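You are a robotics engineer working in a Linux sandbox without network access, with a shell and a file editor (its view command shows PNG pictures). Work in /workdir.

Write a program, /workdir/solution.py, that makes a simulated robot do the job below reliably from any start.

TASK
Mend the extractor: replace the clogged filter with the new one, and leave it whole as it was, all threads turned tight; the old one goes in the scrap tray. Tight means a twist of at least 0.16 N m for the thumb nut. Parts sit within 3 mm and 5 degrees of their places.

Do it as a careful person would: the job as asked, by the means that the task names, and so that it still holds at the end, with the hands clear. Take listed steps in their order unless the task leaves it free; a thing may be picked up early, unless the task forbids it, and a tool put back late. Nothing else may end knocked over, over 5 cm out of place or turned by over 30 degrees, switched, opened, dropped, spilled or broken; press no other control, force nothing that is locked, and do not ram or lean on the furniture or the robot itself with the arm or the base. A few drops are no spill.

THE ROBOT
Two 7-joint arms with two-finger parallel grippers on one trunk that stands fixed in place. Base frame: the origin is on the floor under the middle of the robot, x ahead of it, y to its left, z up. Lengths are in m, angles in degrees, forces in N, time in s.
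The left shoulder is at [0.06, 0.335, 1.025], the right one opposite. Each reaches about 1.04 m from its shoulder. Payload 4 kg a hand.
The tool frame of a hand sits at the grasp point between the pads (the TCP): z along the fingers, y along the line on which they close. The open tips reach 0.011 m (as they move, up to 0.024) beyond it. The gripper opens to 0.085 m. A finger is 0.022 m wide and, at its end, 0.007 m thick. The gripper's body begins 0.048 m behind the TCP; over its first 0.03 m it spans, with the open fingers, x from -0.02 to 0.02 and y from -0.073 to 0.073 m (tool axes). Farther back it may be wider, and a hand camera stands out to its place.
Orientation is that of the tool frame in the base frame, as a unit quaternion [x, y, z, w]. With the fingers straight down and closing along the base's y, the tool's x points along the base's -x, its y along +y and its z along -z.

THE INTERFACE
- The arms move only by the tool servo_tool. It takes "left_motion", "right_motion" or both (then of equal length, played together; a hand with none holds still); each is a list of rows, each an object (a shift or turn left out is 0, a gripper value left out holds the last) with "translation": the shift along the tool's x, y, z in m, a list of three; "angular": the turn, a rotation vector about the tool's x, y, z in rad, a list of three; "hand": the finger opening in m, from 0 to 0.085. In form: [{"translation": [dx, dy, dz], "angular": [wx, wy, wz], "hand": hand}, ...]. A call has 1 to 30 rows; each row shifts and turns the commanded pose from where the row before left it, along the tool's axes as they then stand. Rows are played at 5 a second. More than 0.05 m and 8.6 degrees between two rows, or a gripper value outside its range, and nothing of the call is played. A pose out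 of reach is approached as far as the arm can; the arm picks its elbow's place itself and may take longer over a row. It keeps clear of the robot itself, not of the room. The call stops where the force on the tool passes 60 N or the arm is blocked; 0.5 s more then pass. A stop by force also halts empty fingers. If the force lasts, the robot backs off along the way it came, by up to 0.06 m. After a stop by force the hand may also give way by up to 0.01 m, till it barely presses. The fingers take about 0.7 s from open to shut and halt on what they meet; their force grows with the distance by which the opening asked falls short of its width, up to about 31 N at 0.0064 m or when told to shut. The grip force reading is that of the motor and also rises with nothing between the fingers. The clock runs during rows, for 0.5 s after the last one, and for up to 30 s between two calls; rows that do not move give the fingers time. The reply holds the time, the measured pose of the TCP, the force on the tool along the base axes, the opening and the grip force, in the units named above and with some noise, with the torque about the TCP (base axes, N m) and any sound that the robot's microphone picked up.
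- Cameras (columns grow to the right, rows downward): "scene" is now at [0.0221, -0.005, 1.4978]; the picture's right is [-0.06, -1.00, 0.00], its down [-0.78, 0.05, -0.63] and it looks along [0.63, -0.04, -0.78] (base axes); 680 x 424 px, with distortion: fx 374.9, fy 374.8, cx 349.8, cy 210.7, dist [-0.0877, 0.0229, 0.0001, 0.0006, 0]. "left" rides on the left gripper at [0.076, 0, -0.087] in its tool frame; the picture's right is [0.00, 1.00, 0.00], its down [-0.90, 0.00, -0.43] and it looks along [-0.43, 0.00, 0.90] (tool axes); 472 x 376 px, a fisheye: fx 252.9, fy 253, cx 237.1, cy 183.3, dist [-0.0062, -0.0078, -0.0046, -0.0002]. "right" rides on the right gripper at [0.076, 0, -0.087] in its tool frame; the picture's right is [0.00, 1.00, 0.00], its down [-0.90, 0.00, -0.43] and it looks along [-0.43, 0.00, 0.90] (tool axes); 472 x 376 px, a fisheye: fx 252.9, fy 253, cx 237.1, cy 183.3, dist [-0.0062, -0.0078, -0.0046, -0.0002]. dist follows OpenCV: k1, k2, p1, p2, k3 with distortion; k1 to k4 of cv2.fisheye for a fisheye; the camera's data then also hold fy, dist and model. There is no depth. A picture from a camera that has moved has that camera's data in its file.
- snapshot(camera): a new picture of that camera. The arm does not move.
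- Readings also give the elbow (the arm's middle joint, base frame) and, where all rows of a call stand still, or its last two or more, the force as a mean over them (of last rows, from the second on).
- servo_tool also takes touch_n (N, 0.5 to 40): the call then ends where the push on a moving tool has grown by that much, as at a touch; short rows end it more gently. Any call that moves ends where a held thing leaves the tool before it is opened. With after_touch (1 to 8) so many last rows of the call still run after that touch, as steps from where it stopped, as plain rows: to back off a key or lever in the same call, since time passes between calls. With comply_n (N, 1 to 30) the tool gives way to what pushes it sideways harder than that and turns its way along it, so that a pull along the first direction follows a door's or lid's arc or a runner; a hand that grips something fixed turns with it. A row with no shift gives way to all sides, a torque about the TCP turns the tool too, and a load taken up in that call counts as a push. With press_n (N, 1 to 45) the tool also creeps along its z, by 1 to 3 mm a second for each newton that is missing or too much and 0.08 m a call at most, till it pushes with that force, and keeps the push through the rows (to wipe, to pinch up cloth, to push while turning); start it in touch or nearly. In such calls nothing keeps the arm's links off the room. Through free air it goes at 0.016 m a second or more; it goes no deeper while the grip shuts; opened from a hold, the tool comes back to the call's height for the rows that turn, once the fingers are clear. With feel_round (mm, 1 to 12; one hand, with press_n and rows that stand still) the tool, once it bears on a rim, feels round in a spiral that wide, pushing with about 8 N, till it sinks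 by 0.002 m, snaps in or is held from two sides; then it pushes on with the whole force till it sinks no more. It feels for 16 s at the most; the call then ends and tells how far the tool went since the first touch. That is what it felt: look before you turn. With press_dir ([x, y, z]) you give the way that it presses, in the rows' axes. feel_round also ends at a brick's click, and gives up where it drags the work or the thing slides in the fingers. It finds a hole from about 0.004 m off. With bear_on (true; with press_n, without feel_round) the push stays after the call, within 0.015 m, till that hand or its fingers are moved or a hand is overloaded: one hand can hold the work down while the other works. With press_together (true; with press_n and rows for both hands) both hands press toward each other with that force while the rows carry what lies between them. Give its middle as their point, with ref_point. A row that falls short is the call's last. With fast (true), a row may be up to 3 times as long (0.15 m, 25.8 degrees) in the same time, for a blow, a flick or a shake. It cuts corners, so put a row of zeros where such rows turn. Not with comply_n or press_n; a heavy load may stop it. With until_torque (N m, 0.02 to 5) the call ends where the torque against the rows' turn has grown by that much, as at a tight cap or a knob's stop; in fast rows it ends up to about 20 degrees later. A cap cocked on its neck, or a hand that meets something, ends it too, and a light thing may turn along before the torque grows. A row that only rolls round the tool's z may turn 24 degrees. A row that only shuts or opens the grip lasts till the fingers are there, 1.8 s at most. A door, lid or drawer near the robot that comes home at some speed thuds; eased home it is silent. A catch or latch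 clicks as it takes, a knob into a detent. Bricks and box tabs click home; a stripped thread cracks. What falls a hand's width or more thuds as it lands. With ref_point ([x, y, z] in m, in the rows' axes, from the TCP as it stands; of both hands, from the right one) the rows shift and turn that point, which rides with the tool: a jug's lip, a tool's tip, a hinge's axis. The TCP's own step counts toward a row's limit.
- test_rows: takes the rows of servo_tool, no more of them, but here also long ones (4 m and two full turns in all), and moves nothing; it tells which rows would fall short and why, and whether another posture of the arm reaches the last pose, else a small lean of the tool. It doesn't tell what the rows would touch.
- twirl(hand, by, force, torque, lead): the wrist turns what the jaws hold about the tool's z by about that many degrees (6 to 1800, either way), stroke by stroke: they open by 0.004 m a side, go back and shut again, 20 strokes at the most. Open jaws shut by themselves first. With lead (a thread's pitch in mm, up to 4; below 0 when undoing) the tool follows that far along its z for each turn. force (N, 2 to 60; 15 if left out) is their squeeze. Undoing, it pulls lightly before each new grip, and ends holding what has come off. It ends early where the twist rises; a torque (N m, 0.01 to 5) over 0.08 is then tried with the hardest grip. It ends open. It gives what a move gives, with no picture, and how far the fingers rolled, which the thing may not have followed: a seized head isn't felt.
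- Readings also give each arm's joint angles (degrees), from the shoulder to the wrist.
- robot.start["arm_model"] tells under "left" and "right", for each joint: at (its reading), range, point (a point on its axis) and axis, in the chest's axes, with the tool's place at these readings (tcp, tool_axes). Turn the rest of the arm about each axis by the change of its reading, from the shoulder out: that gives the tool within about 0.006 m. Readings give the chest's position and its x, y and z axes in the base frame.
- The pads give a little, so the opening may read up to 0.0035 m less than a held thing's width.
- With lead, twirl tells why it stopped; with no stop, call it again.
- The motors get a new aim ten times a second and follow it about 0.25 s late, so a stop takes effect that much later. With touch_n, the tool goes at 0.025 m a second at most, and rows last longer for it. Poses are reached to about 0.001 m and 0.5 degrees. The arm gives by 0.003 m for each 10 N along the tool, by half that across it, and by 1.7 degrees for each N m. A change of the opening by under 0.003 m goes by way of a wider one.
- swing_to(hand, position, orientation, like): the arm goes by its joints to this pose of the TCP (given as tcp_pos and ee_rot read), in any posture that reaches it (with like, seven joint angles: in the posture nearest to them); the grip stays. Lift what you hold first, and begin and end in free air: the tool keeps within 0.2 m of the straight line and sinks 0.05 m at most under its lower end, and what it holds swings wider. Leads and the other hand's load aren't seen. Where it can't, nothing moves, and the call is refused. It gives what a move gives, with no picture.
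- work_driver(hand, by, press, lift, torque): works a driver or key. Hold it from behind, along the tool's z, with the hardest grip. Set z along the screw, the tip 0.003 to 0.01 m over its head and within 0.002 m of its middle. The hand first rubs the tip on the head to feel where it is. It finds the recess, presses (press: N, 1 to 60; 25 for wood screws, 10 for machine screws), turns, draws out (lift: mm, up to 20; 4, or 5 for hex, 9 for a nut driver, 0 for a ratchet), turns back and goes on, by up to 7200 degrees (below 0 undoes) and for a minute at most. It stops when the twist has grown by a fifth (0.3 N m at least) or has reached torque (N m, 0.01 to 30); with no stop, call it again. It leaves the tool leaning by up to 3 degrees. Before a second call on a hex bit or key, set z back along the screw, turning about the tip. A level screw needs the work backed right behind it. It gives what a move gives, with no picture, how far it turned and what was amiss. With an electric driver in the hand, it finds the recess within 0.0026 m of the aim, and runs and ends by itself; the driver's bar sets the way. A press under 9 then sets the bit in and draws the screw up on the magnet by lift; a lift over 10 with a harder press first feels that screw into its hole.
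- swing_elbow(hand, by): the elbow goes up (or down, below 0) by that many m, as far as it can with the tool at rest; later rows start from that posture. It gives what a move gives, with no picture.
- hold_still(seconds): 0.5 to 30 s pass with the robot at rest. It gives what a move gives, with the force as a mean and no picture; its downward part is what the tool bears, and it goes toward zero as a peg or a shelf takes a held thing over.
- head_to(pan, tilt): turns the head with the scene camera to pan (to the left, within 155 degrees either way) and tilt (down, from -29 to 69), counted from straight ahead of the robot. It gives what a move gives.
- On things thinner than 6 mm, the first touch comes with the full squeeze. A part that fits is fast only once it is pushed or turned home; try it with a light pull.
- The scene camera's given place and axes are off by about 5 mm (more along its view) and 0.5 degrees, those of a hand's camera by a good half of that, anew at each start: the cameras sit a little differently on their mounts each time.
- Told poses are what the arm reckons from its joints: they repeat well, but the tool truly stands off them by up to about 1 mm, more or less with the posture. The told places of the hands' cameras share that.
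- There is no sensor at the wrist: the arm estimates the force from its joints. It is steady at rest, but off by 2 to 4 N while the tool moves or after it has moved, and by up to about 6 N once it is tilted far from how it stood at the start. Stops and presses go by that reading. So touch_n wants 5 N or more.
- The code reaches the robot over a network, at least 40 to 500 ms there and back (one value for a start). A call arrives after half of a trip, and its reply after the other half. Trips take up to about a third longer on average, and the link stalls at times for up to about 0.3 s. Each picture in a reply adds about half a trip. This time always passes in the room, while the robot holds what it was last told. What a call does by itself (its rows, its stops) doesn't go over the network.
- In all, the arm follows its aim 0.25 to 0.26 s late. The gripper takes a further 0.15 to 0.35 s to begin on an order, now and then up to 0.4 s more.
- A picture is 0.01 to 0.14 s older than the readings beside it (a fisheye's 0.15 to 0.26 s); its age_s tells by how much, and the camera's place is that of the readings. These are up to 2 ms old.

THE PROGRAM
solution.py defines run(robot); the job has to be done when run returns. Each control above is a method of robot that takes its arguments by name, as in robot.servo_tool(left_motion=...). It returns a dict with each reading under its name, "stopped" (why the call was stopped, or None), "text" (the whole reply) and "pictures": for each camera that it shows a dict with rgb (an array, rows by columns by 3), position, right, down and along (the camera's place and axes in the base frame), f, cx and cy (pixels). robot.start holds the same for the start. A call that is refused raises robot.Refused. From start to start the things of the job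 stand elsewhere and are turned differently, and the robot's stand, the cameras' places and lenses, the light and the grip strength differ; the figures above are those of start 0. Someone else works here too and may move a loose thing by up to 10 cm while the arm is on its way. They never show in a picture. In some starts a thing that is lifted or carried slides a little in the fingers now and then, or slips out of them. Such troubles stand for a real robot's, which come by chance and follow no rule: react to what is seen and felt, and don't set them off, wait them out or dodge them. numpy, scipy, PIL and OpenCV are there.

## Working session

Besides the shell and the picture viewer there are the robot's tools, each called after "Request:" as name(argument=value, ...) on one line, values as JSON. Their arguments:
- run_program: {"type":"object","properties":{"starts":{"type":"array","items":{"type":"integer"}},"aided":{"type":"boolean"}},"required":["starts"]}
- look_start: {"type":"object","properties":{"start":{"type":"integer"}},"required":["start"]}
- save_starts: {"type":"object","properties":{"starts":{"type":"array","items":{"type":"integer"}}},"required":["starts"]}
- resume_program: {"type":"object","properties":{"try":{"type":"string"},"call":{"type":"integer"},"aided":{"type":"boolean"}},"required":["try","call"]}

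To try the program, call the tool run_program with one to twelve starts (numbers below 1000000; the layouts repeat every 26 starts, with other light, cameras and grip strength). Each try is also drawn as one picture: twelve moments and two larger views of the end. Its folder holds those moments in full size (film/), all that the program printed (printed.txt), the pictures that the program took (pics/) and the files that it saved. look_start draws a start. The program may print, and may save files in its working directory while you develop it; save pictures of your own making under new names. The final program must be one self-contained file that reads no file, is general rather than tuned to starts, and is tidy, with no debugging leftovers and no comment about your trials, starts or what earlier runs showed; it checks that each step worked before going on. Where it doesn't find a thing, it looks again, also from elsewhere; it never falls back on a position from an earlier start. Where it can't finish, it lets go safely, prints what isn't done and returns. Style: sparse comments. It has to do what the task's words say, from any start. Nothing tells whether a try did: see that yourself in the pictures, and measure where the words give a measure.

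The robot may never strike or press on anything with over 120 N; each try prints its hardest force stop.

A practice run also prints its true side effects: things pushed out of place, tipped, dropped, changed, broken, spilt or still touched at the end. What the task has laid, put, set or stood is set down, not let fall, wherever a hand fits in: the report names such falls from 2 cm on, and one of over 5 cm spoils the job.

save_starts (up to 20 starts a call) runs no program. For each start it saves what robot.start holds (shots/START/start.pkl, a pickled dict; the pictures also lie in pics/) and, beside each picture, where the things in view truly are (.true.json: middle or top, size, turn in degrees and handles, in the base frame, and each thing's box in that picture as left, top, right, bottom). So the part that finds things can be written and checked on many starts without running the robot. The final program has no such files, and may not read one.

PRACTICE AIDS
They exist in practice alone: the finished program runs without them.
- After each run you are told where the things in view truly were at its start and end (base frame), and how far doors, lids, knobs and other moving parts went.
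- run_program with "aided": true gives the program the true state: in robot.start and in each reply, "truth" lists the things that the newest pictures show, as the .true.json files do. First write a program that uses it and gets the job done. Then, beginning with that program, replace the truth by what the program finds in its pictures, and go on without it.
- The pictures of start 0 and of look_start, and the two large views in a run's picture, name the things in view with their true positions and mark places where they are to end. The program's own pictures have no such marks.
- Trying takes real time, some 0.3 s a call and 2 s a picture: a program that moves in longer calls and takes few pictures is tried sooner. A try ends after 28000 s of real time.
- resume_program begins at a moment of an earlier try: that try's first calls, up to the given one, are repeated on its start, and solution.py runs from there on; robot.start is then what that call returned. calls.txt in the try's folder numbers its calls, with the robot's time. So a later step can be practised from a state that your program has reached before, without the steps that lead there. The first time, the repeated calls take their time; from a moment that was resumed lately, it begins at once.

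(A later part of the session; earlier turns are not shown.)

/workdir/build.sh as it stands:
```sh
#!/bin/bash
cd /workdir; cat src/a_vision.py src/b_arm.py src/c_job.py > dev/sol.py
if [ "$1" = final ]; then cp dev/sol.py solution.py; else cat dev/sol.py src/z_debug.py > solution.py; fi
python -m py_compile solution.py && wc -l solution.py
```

```bash
cd /workdir; sed -n 1,420p src/c_job.py
```

```text
# ---------------------------------------------------------------- the parts

class Part:
    """half: half length and width; height: of its top face over what it stands on; crown: what
    stands above that face; grips: (turn, width, cost); depth: where the fingertips go."""

    def __init__(self, name, edges, half, height, crown=0.0, grips=(), depth=0.0, looks=None, sunk=None):
        self.name, self.edges, self.half, self.height, self.crown = name, edges, np.array(half), height, crown
        self.grips, self.depth, self.looks, self.sunk = grips, depth, looks, sunk
        self.pose, self.fell = None, False

    def outline(self):
        x, y = (np.linspace(-h, h, 7) for h in self.half)
        return np.vstack([grid(x, y), grid(x, y, -self.height)])


class Nut(Part):
    def __init__(self, end):
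        grips = [(turn, 0.0255, 0) for turn in range(0, 360, 15)]
        super().__init__('thumb nut', nut_edges, (0.013, 0.013), NUT_HEIGHT, 0.0, grips, -0.0145)
        self.seat = np.array([end * STUD, 0, NUT_HEIGHT])
        self.on_stud, self.risen = True, 0.0

    def outline(self):
        return np.vstack([circle(UP, 0.013, ANY, z)[:, :3] for z in (0, -0.013)])


def box_distance(points, pose, half, top, bottom):
    local = pose.inv() @ points
    outside = np.c_[np.abs(local[:, :2]) - half, np.maximum(local[:, 2] - top, bottom - local[:, 2])]
    return np.linalg.norm(np.maximum(outside, 0), axis=1) + np.minimum(outside.max(1), 0)


# ---------------------------------------------------------------- the job

CELL = 0.004
STROKE = 280
NUT_OPEN = 0.038
TIGHT = 0.27
RESTING = [0.02, 0.02, 0.003, 0.003, 0.003, 0.2]
LEANING = [0.02, 0.02, 0.02, 0.2, 0.2, 0.2]


class Job:
    def __init__(self, robot):
        self.robot = robot
        self.left, self.right = self.arms = Arm(robot, 'left'), Arm(robot, 'right')
        tab = [(0, 0.008, 0), (180, 0.008, 0), (90, 0.04, 8), (270, 0.04, 8)]
        knob = [(turn, 0.0234, 3 * (turn % 180 > 0)) for turn in range(0, 360, 30)]
        self.housing = Part('extractor', housing_edges, (0.084, 0.068), HOUSING_HEIGHT)
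        self.guard = Part('guard', guard_edges, (0.083, 0.066), GUARD_THICKNESS, 0.02, knob, 0.0025)
        self.old = Part('clogged filter', old_filter_edges, (0.059, 0.059), 0.012, 0.012, tab, 0.0015,
                        looks_clogged, sunk_filter_edges(-LIGHTER))
        self.new = Part('new filter', new_filter_edges, (0.059, 0.059), 0.012, 0.012, tab, 0.0015,
                        looks_new, sunk_filter_edges(LIGHTER))
        self.tray = Part('scrap tray', tray_edges, (0.095, 0.08), 0.03, looks=looks_red)
        self.nuts = [Nut(-1), Nut(1)]
        self.parts = [self.housing, self.guard, self.old, self.new, self.tray, *self.nuts]
        self.table = self.bench = self.guard_spot = self.overview_picture = None
        self.scene_shift = np.zeros(3)
        self.level_felt = False
        self.fitted = []

    @property
    def carry(self):
        return self.table + 0.136

    # -------- moving about

    def rise(self, arm):
        if self.table is not None and arm.tip.p[2] < self.carry - 0.004:
            arm.go(arm.tip.moved((self.carry - arm.tip.p[2]) * UP), step=0.02)

    def travel(self, arm, goal, hand=None):
        """Go to a pose, above everything on the bench, with the other arm out of the way."""
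        other = self.right if arm is self.left else self.left
        self.rest(other)
        self.fly(arm, goal, hand)

    def fly(self, arm, goal, hand=None):
        turn = np.linalg.norm(to_vec(arm.tip.R.T @ goal.R))
        if self.table is None or (flat(goal.p - arm.tip.p) < 0.006 and turn < 0.1):
            arm.go(goal, hand=hand)
            return
        self.rise(arm)
        over = goal.moved(max(self.carry - goal.p[2], 0) * UP)
        arm.go(*([over, over, goal] if over.p[2] > goal.p[2] else [goal]), hand=hand,
               step=0.025 if arm.load else 0.035)

    def rest(self, arm):
        goal = Pose([0.42, 0.40 * arm.sign, 1.0], arm.tip.R if arm.load else down(arm.work_yaw))
        if np.linalg.norm(goal.p - arm.tip.p) > 0.02:
            self.fly(arm, goal)

    def clearance(self, pose, gap, part):
        points = pose @ hand_points(gap)
        gaps = [box_distance(points, self.housing.pose, (0.086, 0.013), 0.028, 0).min()]
        for other in self.parts:
            if other is not part and other.pose is not None and self.on_bench(other, 0.01):
                gaps.append(box_distance(points, other.pose, other.half, 0, -other.height).min())
        return min(gaps)

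    def awkwardness(self, arm, pose, gap, part, yaw):
        """A cost for a working pose of the hand: reach, wrist range, neighbours, turn from yaw."""
        heading = arm.heading(pose.R)
        lifted = pose.moved((min(self.carry - pose.p[2], 0.02 if part in self.nuts else 0.07)) * UP)
        cost = abs(heading - yaw) / 100 + 100 * (abs(heading - arm.middle_yaw) > 152)
        cost += 100 * (arm.overreach(pose) > 0.003) + 1000 * max(arm.overreach(lifted), 0)
        if pose.p[2] < self.table + 0.04:
            room = self.clearance(pose, gap, part)
            cost += 200 * max(0.012 - room, 0) + 20 * (room < 0.002)
        return cost

    def on_bench(self, part, within=0.004):
        return abs(part.pose.p[2] - part.height - self.table) < within

    def filter_seat(self):
        return self.housing.pose.moved(-FILTER_SINK * UP)

    # -------- seeing

    def sight(self, view, part, middle, half):
        """The pose of a part that lies somewhere within half of middle, or None."""
        if part in self.nuts:
            return self.sight_nut(view, part, middle, max(half))
        cell, step = (0.002, 3) if view.fisheye else (0.003, 4)

        def fits(heights, spread, count):
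            starts = [pose for z in heights
                      for pose in search(view, part.edges, middle, half, z, cell, range(0, 180, step), count)]
            return [fit(view, part.edges, start, spread) for start in starts]

        def best(fits, need):
            good = [f for f in fits if f.score > need and f.seen > 0.3
                    and (part.looks is None or part.looks(view, f.pose))]
            if not view.fisheye and part in (self.old, self.new) and not part.fell:
                good = [f for f in good if flat(f.pose.p - self.housing.pose.p) > 0.1]
            return max(good, key=lambda f: f.score * f.seen ** 0.3).pose if good else None

        if part.sunk and view.fisheye:
            housing = fit(view, housing_edges, self.housing.pose, RESTING)
            seat = housing.pose.moved(-FILTER_SINK * UP)
            if housing.score > 0.6 and best([fit(view, part.sunk, seat, [0.0003] * 3 + [0.001] * 3)], 0.55):
                self.update(self.housing, housing.pose)
                return self.filter_seat()
        heights, known = [self.table + part.height], []
        if part is self.guard:
            heights.append(self.table + HOUSING_HEIGHT + GUARD_THICKNESS)
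        if part.pose is not None and not part.fell:
            known.append(fit(view, part.edges, part.pose, RESTING))
        pose = best(known + fits(heights, RESTING, 5), 0.66 if view.fisheye else 0.6)
        if pose is None and part.grips:
            pose = best(fits(self.table + np.arange(0.015, 0.11, 0.015), LEANING, 3), 0.62)
        if pose is not None and part.pose is not None and abs(wrap(pose.yaw - part.pose.yaw)) > 90:
            pose = pose @ Pose([0, 0, 0], rot('z', 180))
        return pose

    def sight_nut(self, view, nut, middle, radius):
        other = self.nuts[nut is self.nuts[0]]
        heights = [self.table + NUT_HEIGHT] if nut.fell or not nut.on_stud else []
        heights += [self.table + HOUSING_HEIGHT + z for z in (0.004, 0.022)] if nut.fell else [nut.pose.p[2]]
        found = []
        for pixel, area in orange_spots(view):
            for z in heights:
                top = view.ground(pixel, z - 0.006) + 0.006 * UP
                size = np.sqrt(area) * np.linalg.norm(top - view.camera.p) / view.lens['f']
                if 0.014 < size < 0.034 and flat(top - middle) < radius and flat(top - other.pose.p) > 0.015:
                    found.append(fit(view, nut_edges, Pose(top), [0.01, 0.01, 0.0008, 0.005, 0.005, 1e-3]))
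        found = [f for f in found if f.score > (0.62 if view.fisheye else 0.45) and f.seen > 0.7]
        return min(found, key=lambda f: flat(f.pose.p - middle) - 0.2 * f.score).pose if found else None

    def spot(self, arm, part, view=None):
        """Look for a part from where the hand is; tells whether it was seen."""
        view = view or arm.look()
        if part not in self.nuts:
            view = view.without_fingers(arm.gap)
        if arm.load:
            view = view.without(arm.tip @ arm.held @ arm.load.outline())
        pose = self.sight(view, part, part.pose.p, (0.16, 0.16))
        if pose is not None:
            self.update(part, pose)
        return pose is not None

    def update(self, part, pose):
        part.pose = pose.level(pose.p[2]) if pose.tilt < 1.2 else pose
        if part is self.guard and any(nut.on_stud for nut in self.nuts):
            self.housing.pose = part.pose.moved(-GUARD_THICKNESS * UP)
            for nut in self.nuts:
                if nut.on_stud:
                    nut.pose = Pose(part.pose @ nut.seat + nut.risen * UP)

    def overview(self, pan=0):
        for arm in self.arms:
            self.rest(arm)
        self.robot.head_to(pan=pan, tilt=50)
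        view = View(self.robot.snapshot(camera='scene')['pictures']['scene'])
        view.camera.p += self.scene_shift
        return view

    def viewpoint(self, arm, part):
        if arm.load:
            R = self.placing(arm, part.pose.level(self.carry), range(0, 360, 90)).R
            back = 0.07 * R[:, 0] if arm.load in self.nuts else [arm.load.half[1] + 0.045, 0, 0]
        else:
            R = down(arm.work_yaw, 10)
            back = (0.01 + 0.3 * max(self.carry - part.pose.p[2] - 0.04, 0)) * R[:, 0]
        return Pose([*(part.pose.p - back)[:2], self.carry], R)

    def locate(self, arm, part):
        """Find a part with the hand's camera: where it last was, where the head sees it, round about."""
        shifts = [(0, 0, 0), None, (-0.08, 0, 0.05), (0, 0.12, 0.05), (0, -0.12, 0.05), (0.06, 0, 0.05)]
        for shift in shifts:
            if shift is None:
                pose = self.sight(self.overview(), part, self.housing.pose.p, (0.3, 0.55))
                if pose is None:
                    continue
                self.update(part, pose)
                shift = (0, 0, 0)
            for _ in range(3):
                before = part.pose.p
                goal = arm.drawn_in(self.viewpoint(arm, part).moved(shift))
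                self.travel(arm, goal, None if arm.load else WIDE)
                if not self.spot(arm, part):
                    break
                if flat(part.pose.p - before) < 0.03 and not any(shift):
                    return
                shift = (0, 0, 0)
        raise Setback(f'the {part.name} is not to be seen')

    def check_hold(self, arm, view):
        """Measure how the load now sits in the fingers."""
        part, start = arm.load, arm.tip @ arm.held
        if part in self.nuts:
            spread = [0.002, 0.0005, 0.0005, 0.002, 0.02, 0.001]
        else:
            spread, view = [0.005, 0.001, 0.005, 0.001, 0.15, 0.01], view.without_fingers(arm.gap)
        found = fit(view, part.edges, start, spread, arm.tip.R)
        if found.score < 0.72:
            spread = [0.005, 0.001, 0.005, 0.002, 0.15, 0.01]
            slides = [arm.tip @ Pose([x, 0, z], rot('y', pitch)) @ arm.held for x in (-0.004, 0.004)
                      for z in (0, 0.005) for pitch in (-24, -12, 0, 12, 24)]
            found = max([found] + [fit(view, part.edges, s, spread, arm.tip.R) for s in slides],
                        key=lambda f: f.score)
        if found.score < 0.5:
            raise Setback(f'the {part.name} is not seen in the fingers')
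        arm.held = arm.tip.inv() @ found.pose

    # -------- getting ready

    def survey(self):
        for pan in (0, 25, -25):
            view = self.overview(pan)
            for z in (0.82, 0.78, 0.86, 0.74, 0.90):
                starts = search(view, closed_extractor_edges, (0.65, 0), (0.25, 0.4), z, 0.003, range(0, 180, 4))
                found = max((fit(view, closed_extractor_edges, start, [0.01] * 3 + [0.003, 0.003, 0.1])
                             for start in starts), key=lambda f: f.score * f.seen)
                if found.score * found.seen > 0.62:
                    self.update(self.guard, found.pose)
                    self.table = found.pose.p[2] - HOUSING_HEIGHT - GUARD_THICKNESS
                    for part in (self.new, self.tray):
                        part.pose = self.sight(view, part, found.pose.p, (0.3, 0.55)) or part.pose
                    if self.new.pose and self.tray.pose:
                        self.map_bench(view)
                        return True
        raise Setback('the extractor, the new filter and the scrap tray are not all to be seen')

    def map_bench(self, view):
        points, rgb, seen = view.plan(self.housing.pose.p, (0.3, 0.55), self.table, CELL)
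        front = self.housing.pose.p + grid(np.linspace(-0.17, -0.11, 7), np.linspace(-0.12, 0.08, 11))
        front[:, 2] = self.table
        r, g, b = np.moveaxis((cv2.GaussianBlur(rgb, (0, 0), 0.8) + 1) / view.colour(front), -1, 0)
        bare = (r > 0.5) & (np.abs(g / r - 1) < 0.06) & (b < 1.05 * r)
        taped = (r > 0.7) & (g > 0.82 * r) & (b < 0.85 * g)
        free = cv2.medianBlur(np.uint8(seen & (bare | taped)), 3) > 0
        self.bench = points, free

    def calibrate(self, arm):
        """Find where the camera sits on the hand, from two looks at the guard half a turn apart."""
        for _ in range(2):
            before, looks = self.guard.pose.p, []
            for yaw in (arm.work_yaw + 180 * arm.sign, arm.work_yaw):
                self.travel(arm, arm.drawn_in(Pose([*before[:2], self.carry], down(yaw))), WIDE)
                view = arm.look().without_fingers(arm.gap)
                starts = search(view, guard_edges, before, (0.13, 0.13), before[2], 0.002, range(0, 180, 3))
                found = max((fit(view, guard_edges, start, [0.02, 0.02, 0.01, 0.005, 0.005, 0.2])
                             for start in starts), key=lambda f: f.score)
                if found.score < 0.66:
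                    self.locate(arm, self.guard)
                    raise Setback('the guard is not where it was')
                looks.append((arm.tip.R, found.pose))
            (R1, first), (R2, second) = looks
            error = np.linalg.lstsq((R1 - R2)[:, :2], first.p - second.p, rcond=None)[0]
            if np.linalg.norm(error) > 0.014:
                raise Setback('the guard was moved')
            arm.camera_place[:2] -= error
            seen = second.level(second.p[2]).moved(-R2[:, :2] @ error)
            if abs(wrap(seen.yaw - self.guard.pose.yaw)) > 90:
                seen = seen @ Pose([0, 0, 0], rot('z', 180))
            self.update(self.guard, seen)
            if flat(seen.p - before) < 0.04:
                break
        if not self.level_felt:
            self.feel_level(arm, before)
        level = self.table + HOUSING_HEIGHT + GUARD_THICKNESS
        arm.camera_place[2] += seen.p[2] - level
        self.update(self.guard, seen.level(level))
        return True

    def feel_level(self, arm, scene_guard):
        """Touch a nut to learn the true height, and set the head camera's findings right by it."""
        top = min((nut.pose.p for nut in self.nuts), key=lambda p: flat(p - arm.shoulder))
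        above = Pose(top + 0.014 * UP, down(arm.work_yaw))
        self.travel(arm, above, 0.0)
        arm.settle(above)
        if arm.feel_down(top[2] - 0.014, 5) < 0.003:
            raise Setback('no nut is felt where it was seen')
        level = arm.tip.p[2] - NUT_HEIGHT
        self.rise(arm)
        shift = np.r_[self.guard.pose.p[:2], level] - scene_guard
        self.table, self.level_felt = level - HOUSING_HEIGHT - GUARD_THICKNESS, True
        if flat(shift) < 0.03:
            self.scene_shift = shift
        shift = np.r_[self.scene_shift[:2], shift[2]]
        self.new.pose, self.tray.pose = self.new.pose.moved(shift), self.tray.pose.moved(shift)
        self.bench = self.bench[0] + shift, self.bench[1]

    # -------- picking and placing

    def free_spots(self, part, near, barred=()):
        """Poses on the bench with room for a part, the best first."""
        points, bare = self.bench
        edge = int(np.median([np.argmax(column) for column in bare.T if column.any()]))
        taken = np.zeros_like(bare)
        others = [(other.pose, other.half) for other in self.parts if other is not part and other.pose]
        if self.guard_spot and part is not self.guard:
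            others.append((self.guard_spot, self.guard.half))
        for pose, half in others + [(pose, np.array([0.02, 0.02])) for pose in barred]:
            taken |= (box_distance(points.reshape(-1, 3), pose, half, 1, -1) < 0).reshape(bare.shape)

        def room(mask, half):
            kernel = np.ones(2 * np.rint(half[::-1] / CELL).astype(int) + 1)
            inside = cv2.erode(np.uint8(mask), kernel, borderValue=0)
            return cv2.distanceTransform(inside, cv2.DIST_L2, 3) * CELL

        if part in self.nuts:
            gap = room(bare & ~taken, part.half)
            cost = 10 * np.maximum(0.035 - gap, 0)
        else:
            beyond = np.indices(bare.shape)[0] <= edge + 1
            gap = room((bare | beyond) & ~taken, part.half)
            overhang = part.half[1] - (points[..., 0] - points[edge, 0, 0])
            cost = 10 * np.maximum(0.025 - gap, 0) + 5 * np.maximum(overhang, 0) + 9 * (overhang > 0.03)
        cost = cost + np.linalg.norm(points[..., :2] - near[:2], axis=-1) + 9 * (gap < 0.011)
        points, cost = points[::2, ::2].reshape(-1, 3), cost[::2, ::2].ravel()
        for i in np.argsort(cost)[:min((cost < 9).sum(), 600)]:
            yield Pose([*points[i, :2], self.table + part.height], rot('z', 90))

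    def placing(self, arm, target, turns, yaw=None):
        """The handiest pose of the hand that puts its load at target, turned by one of turns."""
        poses = [target @ Pose([0, 0, 0], rot('z', turn)) @ arm.held.inv() for turn in turns]
        yaw = arm.work_yaw if yaw is None else yaw
        return min(poses, key=lambda pose: self.awkwardness(arm, pose, arm.width + 0.02, arm.load, yaw))

    def turns(self, part):
        return range(0, 360, 15 if part in self.nuts else 180)

    def grasp(self, arm, part, bound_for):
        """The handiest grasp, and its width, among those with which the hand reaches bound_for."""
        options = []
        for turn, width, cost in part.grips:
            for lean in ((0, 12, 24) if part in self.nuts else range(8, 34, 3)):
                inner = Pose((part.depth + 0.011 * np.sin(np.radians(lean))) * UP, down(turn, lean))
                pose = part.pose @ inner
                total = cost + lean / 20 + self.awkwardness(arm, pose, width + 0.02, part, arm.work_yaw)
                if bound_for:
                    ends = [bound_for @ Pose([0, 0, 0], rot('z', t)) @ inner for t in (0, 180)]
                    total += 0.3 * min(self.awkwardness(arm, end, 0.0, part, arm.work_yaw) for end in ends)
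                options.append((total, pose, width))
        _, pose, width = min(options, key=lambda option: option[0])
        if arm.overreach(pose) > 0.006:
            raise Setback(f'the {part.name} is out of reach')
        return pose, width

    def pick(self, arm, part, bound_for=None):
        """Take up a part that has just been located."""
        for _ in range(3):
            grasp, width = self.grasp(arm, part, bound_for)
            lift = (part.crown - part.depth + 0.008) * part.pose.R[:, 2]
            before = part.pose.p
            self.travel(arm, grasp.moved(lift), width + 0.022)
            if not self.spot(arm, part):
                raise Setback(f'the {part.name} is no longer there')
            if np.linalg.norm(part.pose.p - before) < 0.005:
                break
        grasp, width = self.grasp(arm, part, bound_for)
        self.travel(arm, grasp.moved(lift))
        arm.settle(grasp.moved(lift))
        if part.pose.tilt > 3:
            arm.go(grasp, step=0.0025, touch_n=7)
        elif arm.feel_down(grasp.p[2], 7) > 0.004:
            raise Setback(f'the fingers do not get down beside the {part.name}')
        arm.grip(0.0)
        if abs(arm.gap - width) > 0.003:
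            arm.grip(width + 0.02)
            raise Setback(f'the fingers did not close on the {part.name}')
        if not self.take_up(arm, part):
            raise Setback(f'the {part.name} is stuck')

    def take_up(self, arm, part):
        """Lift what the fingers have closed on; if it holds fast, leave it."""
        arm.load, arm.width, arm.held = part, arm.gap, arm.tip.inv() @ part.pose
        part.fell, start = False, arm.tip
        height, force = (0.012, 7) if part in self.nuts else (0.03, 12)
        if arm.go(start.moved(height * UP), step=0.004, touch_n=force):
            arm.feel_down(start.p[2])
            self.release(arm)
            return False
        self.rise(arm)
```

```bash
cd /workdir; sed -n '421,$p' src/c_job.py; cat src/z_debug.py; cat dev/t6.py
```

```text
        self.check_hold(arm, arm.look())
        return True

    def release(self, arm):
        part, arm.load = arm.load, None
        part.pose = arm.tip @ arm.held
        arm.grip(arm.width + 0.013)

    def set_down(self, arm, target, turns):
        """Set the load down gently; tells whether it met its support at the right height."""
        part = arm.load
        self.travel(arm, self.placing(arm, target, turns).moved(0.035 * UP))
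        self.check_hold(arm, arm.look())
        goal = self.placing(arm, target, turns, arm.heading(arm.tip.R))
        arm.go(goal.moved(0.02 * UP), step=0.02)
        if arm.feel_down(goal.p[2] - 0.004) > 0.008:
            return False
        self.release(arm)
        self.update(part, part.pose.level(target.p[2]))
        self.rise(arm)
        return True

    def put_aside(self, arm):
        part, barred = arm.load, []
        near = self.housing.pose.p + [-0.1, 0.1 * arm.sign, 0]
        for _ in range(3):
            for spot in self.free_spots(part, near, barred):
                pose = self.placing(arm, spot, self.turns(part))
                if self.awkwardness(arm, pose, arm.width + 0.02, part, arm.heading(pose.R)) < 1.5:
                    break
            else:
                break
            if self.set_down(arm, spot, self.turns(part)):
                return
            barred.append(spot)
        raise Setback(f'there is no free place for the {part.name}')

    def fit_onto(self, arm, base, place, drop, yaw=None):
        """Bring the load to its place on base, from drop above it, and let go once it is down."""
        part = arm.load

        def goal():
            target = base.pose.level(base.pose.p[2]) @ Pose(place)
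            return self.placing(arm, target, self.turns(part), yaw)

        for _ in range(3):
            self.locate(arm, base)
            if arm.overreach(goal().moved(drop * UP)) > 0.007:
                raise Setback(f'the {part.name} is held too awkwardly')
            self.travel(arm, goal().moved((drop + 0.004) * UP))
            for _ in range(3):
                before, view = goal(), arm.look()
                self.check_hold(arm, view)
                if part is not self.guard:
                    self.spot(arm, base, view)
                self.travel(arm, goal().moved((drop + 0.002) * UP))
                arm.settle(goal().moved(drop * UP))
                if np.linalg.norm(goal().p - before.p) < 0.001:
                    break
            z = goal().p[2]
            arm.feel_down(z - 0.003)
            if arm.tip.p[2] > z + 0.0025:
                arm.play([STILL] * 10, press_n=8, feel_round=3, press_dir=(-UP @ arm.tip.R).tolist())
            if arm.tip.p[2] < z + 0.0025:
                self.release(arm)
                self.fitted.append(part)
                self.rise(arm)
                return
            self.rise(arm)
            self.check_hold(arm, arm.look())
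        raise Setback(f'the {part.name} does not go into its place')

    # -------- the nuts

    def nut_arm(self, nut):
        stud = self.guard.pose @ nut.seat if nut.on_stud else self.housing.pose @ nut.seat
        return min(self.arms, key=lambda arm: flat(stud - arm.shoulder))

    def round_nut(self, arm, nut, yaw, look):
        """Set the open fingers round a nut on its stud, upright and at this yaw."""
        turn = arm.heading(arm.tip.R) - yaw
        if abs(turn) > 10:
            arm.play(roll(turn) + [STILL])
        if look and not self.spot(arm, nut):
            raise Setback('the thumb nut is not seen on its stud')
        arm.settle(Pose(nut.pose.p + (nut.depth + 0.0015) * UP, down(yaw)))

    def reach_nut(self, arm, nut):
        self.locate(arm, self.guard)
        yaw = arm.work_yaw if nut.pose.p[1] * arm.sign > self.guard.pose.p[1] * arm.sign else 3 * arm.work_yaw
        for _ in range(3):
            before = nut.pose.p
            above = Pose(before + 0.006 * UP, down(yaw))
            if arm.overreach(above) > 0.008:
                raise Setback('the thumb nut is out of reach')
            self.travel(arm, above, NUT_OPEN)
            if not self.spot(arm, nut):
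                raise Setback('the thumb nut is not seen on its stud')
            if flat(nut.pose.p - before) < 0.004:
                break
        arm.settle(Pose(nut.pose.p + 0.004 * UP, down(yaw)))
        if arm.feel_down(nut.pose.p[2] + nut.depth + 0.0015, 7) > 0.004:
            raise Setback('the fingers do not get down beside the thumb nut')

    def follow_thread(self, nut, degrees):
        low = (self.guard.pose @ nut.seat)[2]
        nut.risen = np.clip(nut.pose.p[2] - low - PITCH * degrees / 360, 0, THREAD)
        nut.pose = Pose([*nut.pose.p[:2], low + nut.risen])

    def unscrew(self, arm, nut):
        self.reach_nut(arm, nut)
        yaw = arm.middle_yaw - STROKE / 2
        for stroke in range(int(np.ceil(360 * THREAD / PITCH / STROKE))):
            self.round_nut(arm, nut, yaw, stroke % 3 == 0)
            arm.play([SHUT] + roll(-STROKE, -PITCH * STROKE / 360) + [{'hand': NUT_OPEN}] + roll(STROKE))
            self.follow_thread(nut, -STROKE)
        for _ in range(4):
            self.round_nut(arm, nut, arm.middle_yaw - 90, True)
            arm.twirl(-720, lead=-1000 * PITCH)
            if abs(arm.gap - 0.0255) < 0.002:
                nut.on_stud = False
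                nut.pose = arm.tip @ Pose((nut.depth + 0.0015) * UP, down(0))
                if self.take_up(arm, nut):
                    return
                nut.on_stud = True
            arm.grip(NUT_OPEN)
        raise Setback('the thumb nut does not come off')

    def tighten(self, arm, nut):
        self.reach_nut(arm, nut)
        yaw, turned = arm.middle_yaw + STROKE / 2, 0.0
        for stroke in range(14):
            self.round_nut(arm, nut, yaw, stroke % 3 == 0)
            sink = PITCH * STROKE / 360 + 0.001 * (stroke == 0)
            firm = arm.play([SHUT] + roll(STROKE, sink), until_torque=0.15)
            by = yaw - arm.heading(arm.tip.R)
            turned += by
            self.follow_thread(nut, by)
            arm.grip(NUT_OPEN)
            if firm:
                self.round_nut(arm, nut, arm.middle_yaw + 60, True)
                stopped = arm.twirl(360, torque=TIGHT, lead=1000 * PITCH)
                arm.grip(NUT_OPEN)
                if stopped and 'torque' in stopped:
                    return turned
        raise Setback('the thumb nut does not come tight')

    def nut_rise(self, arm, nut):
        """How far a nut stands above its seat, by touch."""
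        top = self.guard.pose @ nut.seat
        above = Pose([*nut.pose.p[:2], top[2] + THREAD + 0.006], down(arm.heading(arm.tip.R)))
        arm.go(above, step=0.01)
        arm.grip(0.0)
        arm.feel_down(top[2] - 0.004, 5)
        rise = arm.tip.p[2] - top[2]
        self.rise(arm)
        return rise

    # -------- the steps; each tells whether its aim is seen to be reached

    def take_nut_off(self, nut):
        arm = self.nut_arm(nut)
        if self.guard_spot is None:
            self.guard_spot = next(self.free_spots(self.guard, self.housing.pose.p + [-0.1, -0.1, 0]), None)
        if nut.on_stud:
            self.unscrew(arm, nut)
        else:
            self.locate(arm, nut)
            if self.on_bench(nut, 0.008):
                return True
            self.pick(arm, nut)
        self.put_aside(arm)
        return False

    def take_guard_off(self):
        arm = self.right
        self.locate(arm, self.guard)
        if self.on_bench(self.guard) and self.guard.pose.tilt < 3:
            self.guard_spot = None
            return True
        self.pick(arm, self.guard)
        self.put_aside(arm)
        return False

    def scrap_old_filter(self):
        arm = self.left
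        if self.old.pose is None or flat(self.old.pose.p - self.housing.pose.p) < 0.1:
            self.locate(arm, self.housing)
            self.old.pose = self.filter_seat()
        self.locate(arm, self.old)
        if flat(self.old.pose.p - self.housing.pose.p) > 0.1:
            self.locate(arm, self.tray)
            corners = self.tray.pose.inv() @ self.old.pose @ self.old.outline()
            if (np.abs(corners[:, :2]) < self.tray.half).all() and corners[:, 2].max() < -0.006:
                return True
        self.pick(arm, self.old)
        self.locate(arm, self.tray)
        floor = self.tray.pose.level(self.table + self.tray.height - TRAY_DEPTH + self.old.height)
        inward = floor.R[:, 0] * np.sign(floor.R[:, 0] @ (arm.shoulder - floor.p))
        if not self.set_down(arm, floor.moved(0.012 * inward), range(0, 360, 90)):
            raise Setback('the clogged filter does not get down into the tray')
        return False

    def fit_new_filter(self):
        arm = self.right
        if self.new in self.fitted:
            self.fitted.remove(self.new)
            self.locate(arm, self.housing)
            self.new.pose = self.filter_seat()
            self.locate(arm, self.new)
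            if np.linalg.norm(self.new.pose.p - self.filter_seat().p) < 0.003 and self.new.pose.tilt < 2:
                return True
        self.locate(arm, self.new)
        self.pick(arm, self.new, self.filter_seat())
        self.fit_onto(arm, self.housing, -FILTER_SINK * UP, FILTER_SINK + self.new.height + 0.006)
        return False

    def fit_guard(self):
        arm = self.right
        self.locate(arm, self.guard)
        seat = self.housing.pose.moved(GUARD_THICKNESS * UP)
        miss = seat.inv() @ self.guard.pose
        if flat(miss.p) < 0.008 and abs(miss.p[2]) < 0.0025 and miss.tilt < 1.2 and abs(wrap(miss.yaw, 180)) < 4:
            self.guard.pose = self.guard.pose @ Pose([0, 0, 0], rot('z', miss.yaw - wrap(miss.yaw, 180)))
            self.housing.pose = self.guard.pose.moved(-GUARD_THICKNESS * UP)
            return True
        self.pick(arm, self.guard, seat)
        self.fit_onto(arm, self.housing, GUARD_THICKNESS * UP, 0.023)
        return False

    def fit_nut(self, nut):
        arm = self.nut_arm(nut)
        if not nut.on_stud:
            self.locate(arm, nut)
            self.pick(arm, nut)
            inward = self.guard.pose.p - self.guard.pose @ nut.seat
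            yaw = arm.heading(down(np.degrees(np.arctan2(-inward[1], -inward[0]))))
            self.fit_onto(arm, self.guard, nut.seat + THREAD * UP, 0.011, yaw)
            nut.on_stud, nut.risen = True, THREAD
        self.tighten(arm, nut)
        if self.nut_rise(arm, nut) < 0.002:
            return True
        self.unscrew(arm, nut)
        raise Setback('the thumb nut came tight before it was down')

    # -------- the whole

    def recover(self):
        """Empty the hands without letting anything fall, and lift them."""
        for arm in self.arms:
            for _ in range(3):
                try:
                    if arm.load:
                        arm.grip(0.0)
                        self.put_aside(arm)
                    elif arm.gap < NUT_OPEN - 0.005:
                        arm.grip(min(arm.gap + 0.014, NUT_OPEN))
                    self.rise(arm)
                    break
                except (Setback, self.robot.Refused) as trouble:
                    print(f'While clearing the {arm.side} hand: {trouble}')

    def persist(self, aim, step, *arguments):
        for _ in range(8):
            try:
                if step(*arguments):
                    print(f'Done: {aim}.')
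                    return True
            except (Setback, self.robot.Refused) as trouble:
                print(f'Trying to {aim}: {trouble}')
                self.recover()
        return False

    def steps(self):
        yield 'find the parts', self.survey
        first = min(self.arms, key=lambda arm: min(flat(nut.pose.p - arm.shoulder) for nut in self.nuts))
        for arm in sorted(self.arms, key=lambda arm: arm is not first):
            yield f'calibrate the {arm.side} camera', self.calibrate, arm
        self.nuts.sort(key=lambda nut: -nut.pose.p[1])
        for side, nut in zip(('left', 'right'), self.nuts):
            yield f'take off the {side} thumb nut', self.take_nut_off, nut
        yield 'take off the guard', self.take_guard_off
        yield 'put the clogged filter in the scrap tray', self.scrap_old_filter
        yield 'fit the new filter', self.fit_new_filter
        yield 'fit the guard', self.fit_guard
        for side, nut in zip(('right', 'left'), self.nuts[::-1]):
            yield f'fit and tighten the {side} thumb nut', self.fit_nut, nut


def run(robot):
    job = Job(robot)
    for aim, *step in job.steps():
        if not job.persist(aim, *step):
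            print(f'Not done: could not {aim}; the later steps are left undone too.')
            break
    job.recover()
    for arm in job.arms:
        job.persist(f'clear the {arm.side} hand', lambda: job.rest(arm) or True)


import pickle, sys, traceback
_LOG = open('log.txt', 'w'); _S = {'t': 0, 'n': 0, 'truth': None, 'k': 0}
def _w(*a): print('%6.1f #%d' % (_S['t'], _S['n']), *a, file=_LOG, flush=True)
def _mm(p): return np.round(np.asarray(p) * 1000, 1).tolist()
def _ps(p): return 'None' if p is None else '%s y%.1f t%.1f' % (_mm(p.p), p.yaw, p.tilt)
class _Robot:
    def __init__(s, r): s.r = r; s.start = r.start; s.Refused = r.Refused
    def __getattr__(s, name):
        def f(**kw):
            _S['n'] += 1
            rep = getattr(s.r, name)(**kw)
            _S['t'] = rep.get('clock', _S['t']); _S['truth'] = rep.get('truth') or _S['truth']
            if name != 'snapshot':
                side = kw.get('hand') or ('left' if 'left_motion' in kw else 'right' if 'right_motion' in kw else None)
                if side:
                    rows = kw.get(side + '_motion', [])
                    if rows != [STILL]:
                        tip = Pose(rep[side + '_tcp_pos'], Rotation.from_quat(rep[side + '_ee_rot']).as_matrix()) @ TIP
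                        _w('   ', name[:5], side[0], len(rows), {k: v for k, v in kw.items() if 'motion' not in k and k not in ('hand', 'press_dir')} or '', _mm(tip.p), 'q7', rep[side + '_joint angles'][6], 'f', rep[side + '_contact_force'], 'tz', rep[side + '_torque'][2], 'gap', rep[side + '_finger_gap'], rep['stopped'] or '', [(k, v) for k, v in rep.items() if not k.startswith(('left_', 'right_', 'chest', 'head', 'text', 'stopped', 'clock', 'truth', 'pictures'))] or '')
            return rep
        return f
_NAMES = {'extractor': 'fume extractor', 'guard': 'filter guard'}
_TOP = {'extractor': 0.031, 'guard': -0.008, 'clogged filter': 0.0, 'new filter': 0.0, 'thumb nut': 0.009, 'scrap tray': 0.015}
def _err(part, pose):
    T = [t for t in _S['truth'] or [] if t['name'] == _NAMES.get(part.name, part.name)]
    if not T or pose is None: return ''
    t = min(T, key=lambda t: flat(pose.p - t['centre']))
    return 'ERR %s true yaw %s tilt %s' % (_mm(pose.p - t['centre'] - _TOP[part.name] * UP), t['yaw'], t.get('tilt'))
_fits = []
_fit0 = fit
def fit(*a, **k):
    f = _fit0(*a, **k); _fits.append(f); return f
def _dump(tag, view, **k):
    pickle.dump(dict(n=_S['n'], p=view.camera.p, R=view.camera.R, **k), open('views.pkl', 'ab'))
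_sight0 = Job.sight
def _sight(s, view, part, middle, half):
    del _fits[:]; pose = _sight0(s, view, part, middle, half)
    top = sorted(_fits, key=lambda f: -f.score); mine = [f for f in _fits if pose is not None and np.allclose(f.pose.p, pose.p)]
    _w('  sight', part.name, _ps(pose), ['%.2f/%.2f' % (f.score, f.seen) for f in mine[:1]], 'others', ['%.2f' % f.score for f in top if pose is None or flat(f.pose.p - pose.p) > 0.002 or abs(wrap(f.pose.yaw - pose.yaw, 180)) > 5][:2], len(_fits), _err(part, pose))
    _dump('sight', view, part=part.name, last=None if part.pose is None else (part.pose.p, part.pose.R), table=s.table)
    return pose
Job.sight = _sight
_hold0 = Job.check_hold
def _hold(s, arm, view):
    del _fits[:]; before = arm.tip @ arm.held
    _dump('hold', view, part=arm.load.name, tip=(arm.tip.p, arm.tip.R), held=(arm.held.p, arm.held.R), gap=arm.gap)
    try: _hold0(s, arm, view)
    finally:
        now = arm.tip @ arm.held
        _w('  hold', arm.load.name, 'change', _mm((now.p - before.p) @ arm.tip.R), np.round(np.degrees(to_vec(now.R @ before.R.T) @ arm.tip.R), 1).tolist(), '%.2f' % max(f.score for f in _fits), len(_fits), _ps(now), _err(arm.load, now))
Job.check_hold = _hold
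def _trace(name):
    f0 = getattr(Job, name)
    def f(s, *a, **k):
        _w(name, *[getattr(x, 'name', None) or getattr(x, 'side', None) or (_ps(x) if isinstance(x, Pose) else '') for x in a])
        try: r = f0(s, *a, **k)
        except Exception as e:
            if not getattr(e, 'told', 0): _w('!!', name, repr(e)); e.told = 1
            raise
        if name == 'calibrate': _w('  camera', _mm(a[0].camera_place), 'table', s.table, 'shift', _mm(s.scene_shift), _ps(s.guard.pose))
        if name in ('tighten', 'nut_rise'): _w('  ->', name, r)
        return r
    setattr(Job, name, f)
for _n in 'survey calibrate feel_level locate pick take_up release set_down fit_onto unscrew tighten nut_rise recover'.split(): _trace(_n)
_run0 = run
def run(robot):
    try: _run0(_Robot(robot))
    except Exception: _w(traceback.format_exc()); raise
import sys,pickle,time; sys.path[:0]=['dev']
from sol import *
from t1 import mont
class Fake:
    Refused=RuntimeError
ims=[]
for i in range(26):
    r=Fake(); r.start=pickle.load(open(f'shots/{i}/start.pkl','rb')); j=Job(r)
    j.overview=lambda pan=0: View(r.start['pictures']['scene'])
    try: j.survey()
    except Setback as e: print(i,e); continue
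    j.nuts.sort(key=lambda n:-n.pose.p[1]); h=j.housing.pose.p
    j.guard_spot=next(j.free_spots(j.guard,h+[-.1,-.1,0]),None); out=[]
    def aside(arm,part,bound=None):
        g,w=j.grasp(arm,part,bound); arm.load,arm.width,arm.held=part,w,g.inv()@part.pose
        def sd(a,t,turns): part.pose=t; return True
        j.set_down=sd; j.put_aside(arm); arm.load=None
        return '%s %s'%(arm.side[0],np.round((part.pose.p-h)[:2]*1000).astype(int).tolist())
    try:
        for n in j.nuts: a=j.nut_arm(n); out.append(aside(a,n)); n.on_stud=False
        out.append(aside(j.right,j.guard))
        for part,b in ((j.new,j.filter_seat()),(j.guard,j.housing.pose)):
            g,w=j.grasp(j.right,part,b); out.append('(%d lean %d)'%(j.right.heading(g.R),180-g.tilt))
    except Setback as e: out.append(str(e))
    print(i,*out)
    P,free=j.bench; im=np.repeat(np.uint8(free)[...,None]*120,3,2)
    for p,c in ((j.guard,(255,255,255)),(j.nuts[0],(0,128,255)),(j.nuts[1],(0,128,255))):
        im[(box_distance(P.reshape(-1,3),p.pose,p.half,1,-1)<0).reshape(free.shape)]=c
    ims.append(im[::-1,::-1][20:-10].copy())
mont(ims,6)
```

```bash
cd /workdir; ./build.sh
```

```text
1280 solution.py
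```

Request:
run_program(starts=[0], aided=true)

```text
start 0: the program ran to its end; ended at 734 s after 333 calls; force stops 1, the hardest at 78 N; side effects: none; picture: runs/011_start0/film.png
truly, at the start (base frame, m): new filter middle [0.57, -0.232, 0.752], turned 46.0 degrees; filter guard middle [0.648, 0.045, 0.83], turned -90.0 degrees; thumb nut middle [0.648, 0.118, 0.831], turned -90.0 degrees; thumb nut middle [0.648, -0.028, 0.831], turned -90.0 degrees; clogged filter middle [0.648, 0.045, 0.804], turned -90.0 degrees; scrap top [0.607, 0.272, 0.744], turned -86.0 degrees; scrap tray middle [0.607, 0.272, 0.755], turned -86.0 degrees; pink mailer left inner wall middle [0.598, -0.39, 0.741], turned to -0.0 degrees (shut 90.0, open 0.0); fume extractor middle [0.648, 0.045, 0.787], turned -90.0 degrees; pink mailer left front ear middle [0.52, -0.459, 0.741], turned to -0.0 degrees (shut 90.0, open 0.0); pink mailer left wall top middle [0.598, -0.42, 0.741], turned to -0.0 degrees (shut 90.0, open 0.0)
truly, at the end (base frame, m): new filter middle [0.57, -0.232, 0.752], turned 46.0 degrees; filter guard middle [0.757, -0.167, 0.752], turned -90.0 degrees; thumb nut middle [0.549, 0.135, 0.749], turned -47.0 degrees; thumb nut middle [0.604, -0.096, 0.749], turned -54.0 degrees; clogged filter middle [0.646, 0.035, 0.804], turned -99.0 degrees; scrap top [0.607, 0.272, 0.744], turned -86.0 degrees; scrap tray middle [0.607, 0.272, 0.755], turned -86.0 degrees; pink mailer left front ear middle [0.52, -0.459, 0.741], turned to -0.0 degrees (shut 90.0, open 0.0); green lead middle [0.523, 0.522, 0.742]; pink mailer left inner wall middle [0.598, -0.39, 0.741], turned to -0.0 degrees (shut 90.0, open 0.0); pink mailer left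 wall top middle [0.598, -0.42, 0.741], turned to -0.0 degrees (shut 90.0, open 0.0); pink mailer left outer wall middle [0.598, -0.451, 0.741], turned to -0.0 degrees (shut 90.0, open 0.0); pink mailer front wall middle [0.519, -0.565, 0.741], turned to 0.0 degrees (shut 90.0, open 0.0); red lead middle [0.623, 0.522, 0.742]; fume extractor middle [0.646, 0.034, 0.787], turned -99.0 degrees; pink mailer middle [0.598, -0.565, 0.741], turned -90.0 degrees
truly, parts that move: pink mailer left inner wall turns from 90 (shut) to 0 (open) degrees: -0 at the start, -0 to -0 on the way, -0 at the end; pink mailer left front ear turns from 90 (shut) to 0 (open) degrees: -0 at the start, -0 to -0 on the way, -0 at the end; pink mailer left wall top turns from 90 (shut) to 0 (open) degrees: -0 at the start, -0 to -0 on the way, -0 at the end; pink mailer left outer wall turns from 90 (shut) to 0 (open) degrees: -0 at the start, -0 to -0 on the way, -0 at the end; pink mailer front wall turns from 90 (shut) to 0 (open) degrees: 0 at the start, 0 to 0 on the way, 0 at the end; pink mailer left back ear turns from 90 (shut) to 0 (open) degrees: 0 at the start, 0 to 0 on the way, 0 at the end; pink mailer right front ear turns from 90 (shut) to 0 (open) degrees: -0 at the start, -0 to -0 on the way, -0 at the end; pink mailer left lid wing turns from 90 (shut) to 0 (open) degrees: 0 at the start, 0 to 0 on the way, 0 at the end
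Done: find the parts.
Done: calibrate the left camera.
Done: calibrate the right camera.
Trying to take off the left thumb nut: the left arm was stopped: stopped in row 8 (left hand): the force on the tool passed its limit at 78 N (the readings are from after the stop); the commanded pose is now the measured one
Done: take off the left thumb nut.
Done: take off the right thumb nut.
Done: take off the guard.
Trying to put the clogged filter in the scrap tray: the clogged filter is not to be seen
Trying to put the clogged filter in the scrap tray: the left hand does not get where it should
Trying to put the clogged filter in the scrap tray: the left hand does not get where it should
Trying to put the clogged filter in the scrap tray: the left hand does not get where it should
Trying to put the clogged filter in the scrap tray: the left hand does not get where it should
Trying to put the clogged filter in the scrap tray: the left hand does not get where it should
Trying to put the clogged filter in the scrap tray: the left hand does not get where it should
Trying to put the clogged filter in the scrap tray: the clogged filter is no longer there
Not done: could not put the clogged filter in the scrap tray; the later steps are left undone too.
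Done: clear the left hand.
Done: clear the right hand.
```

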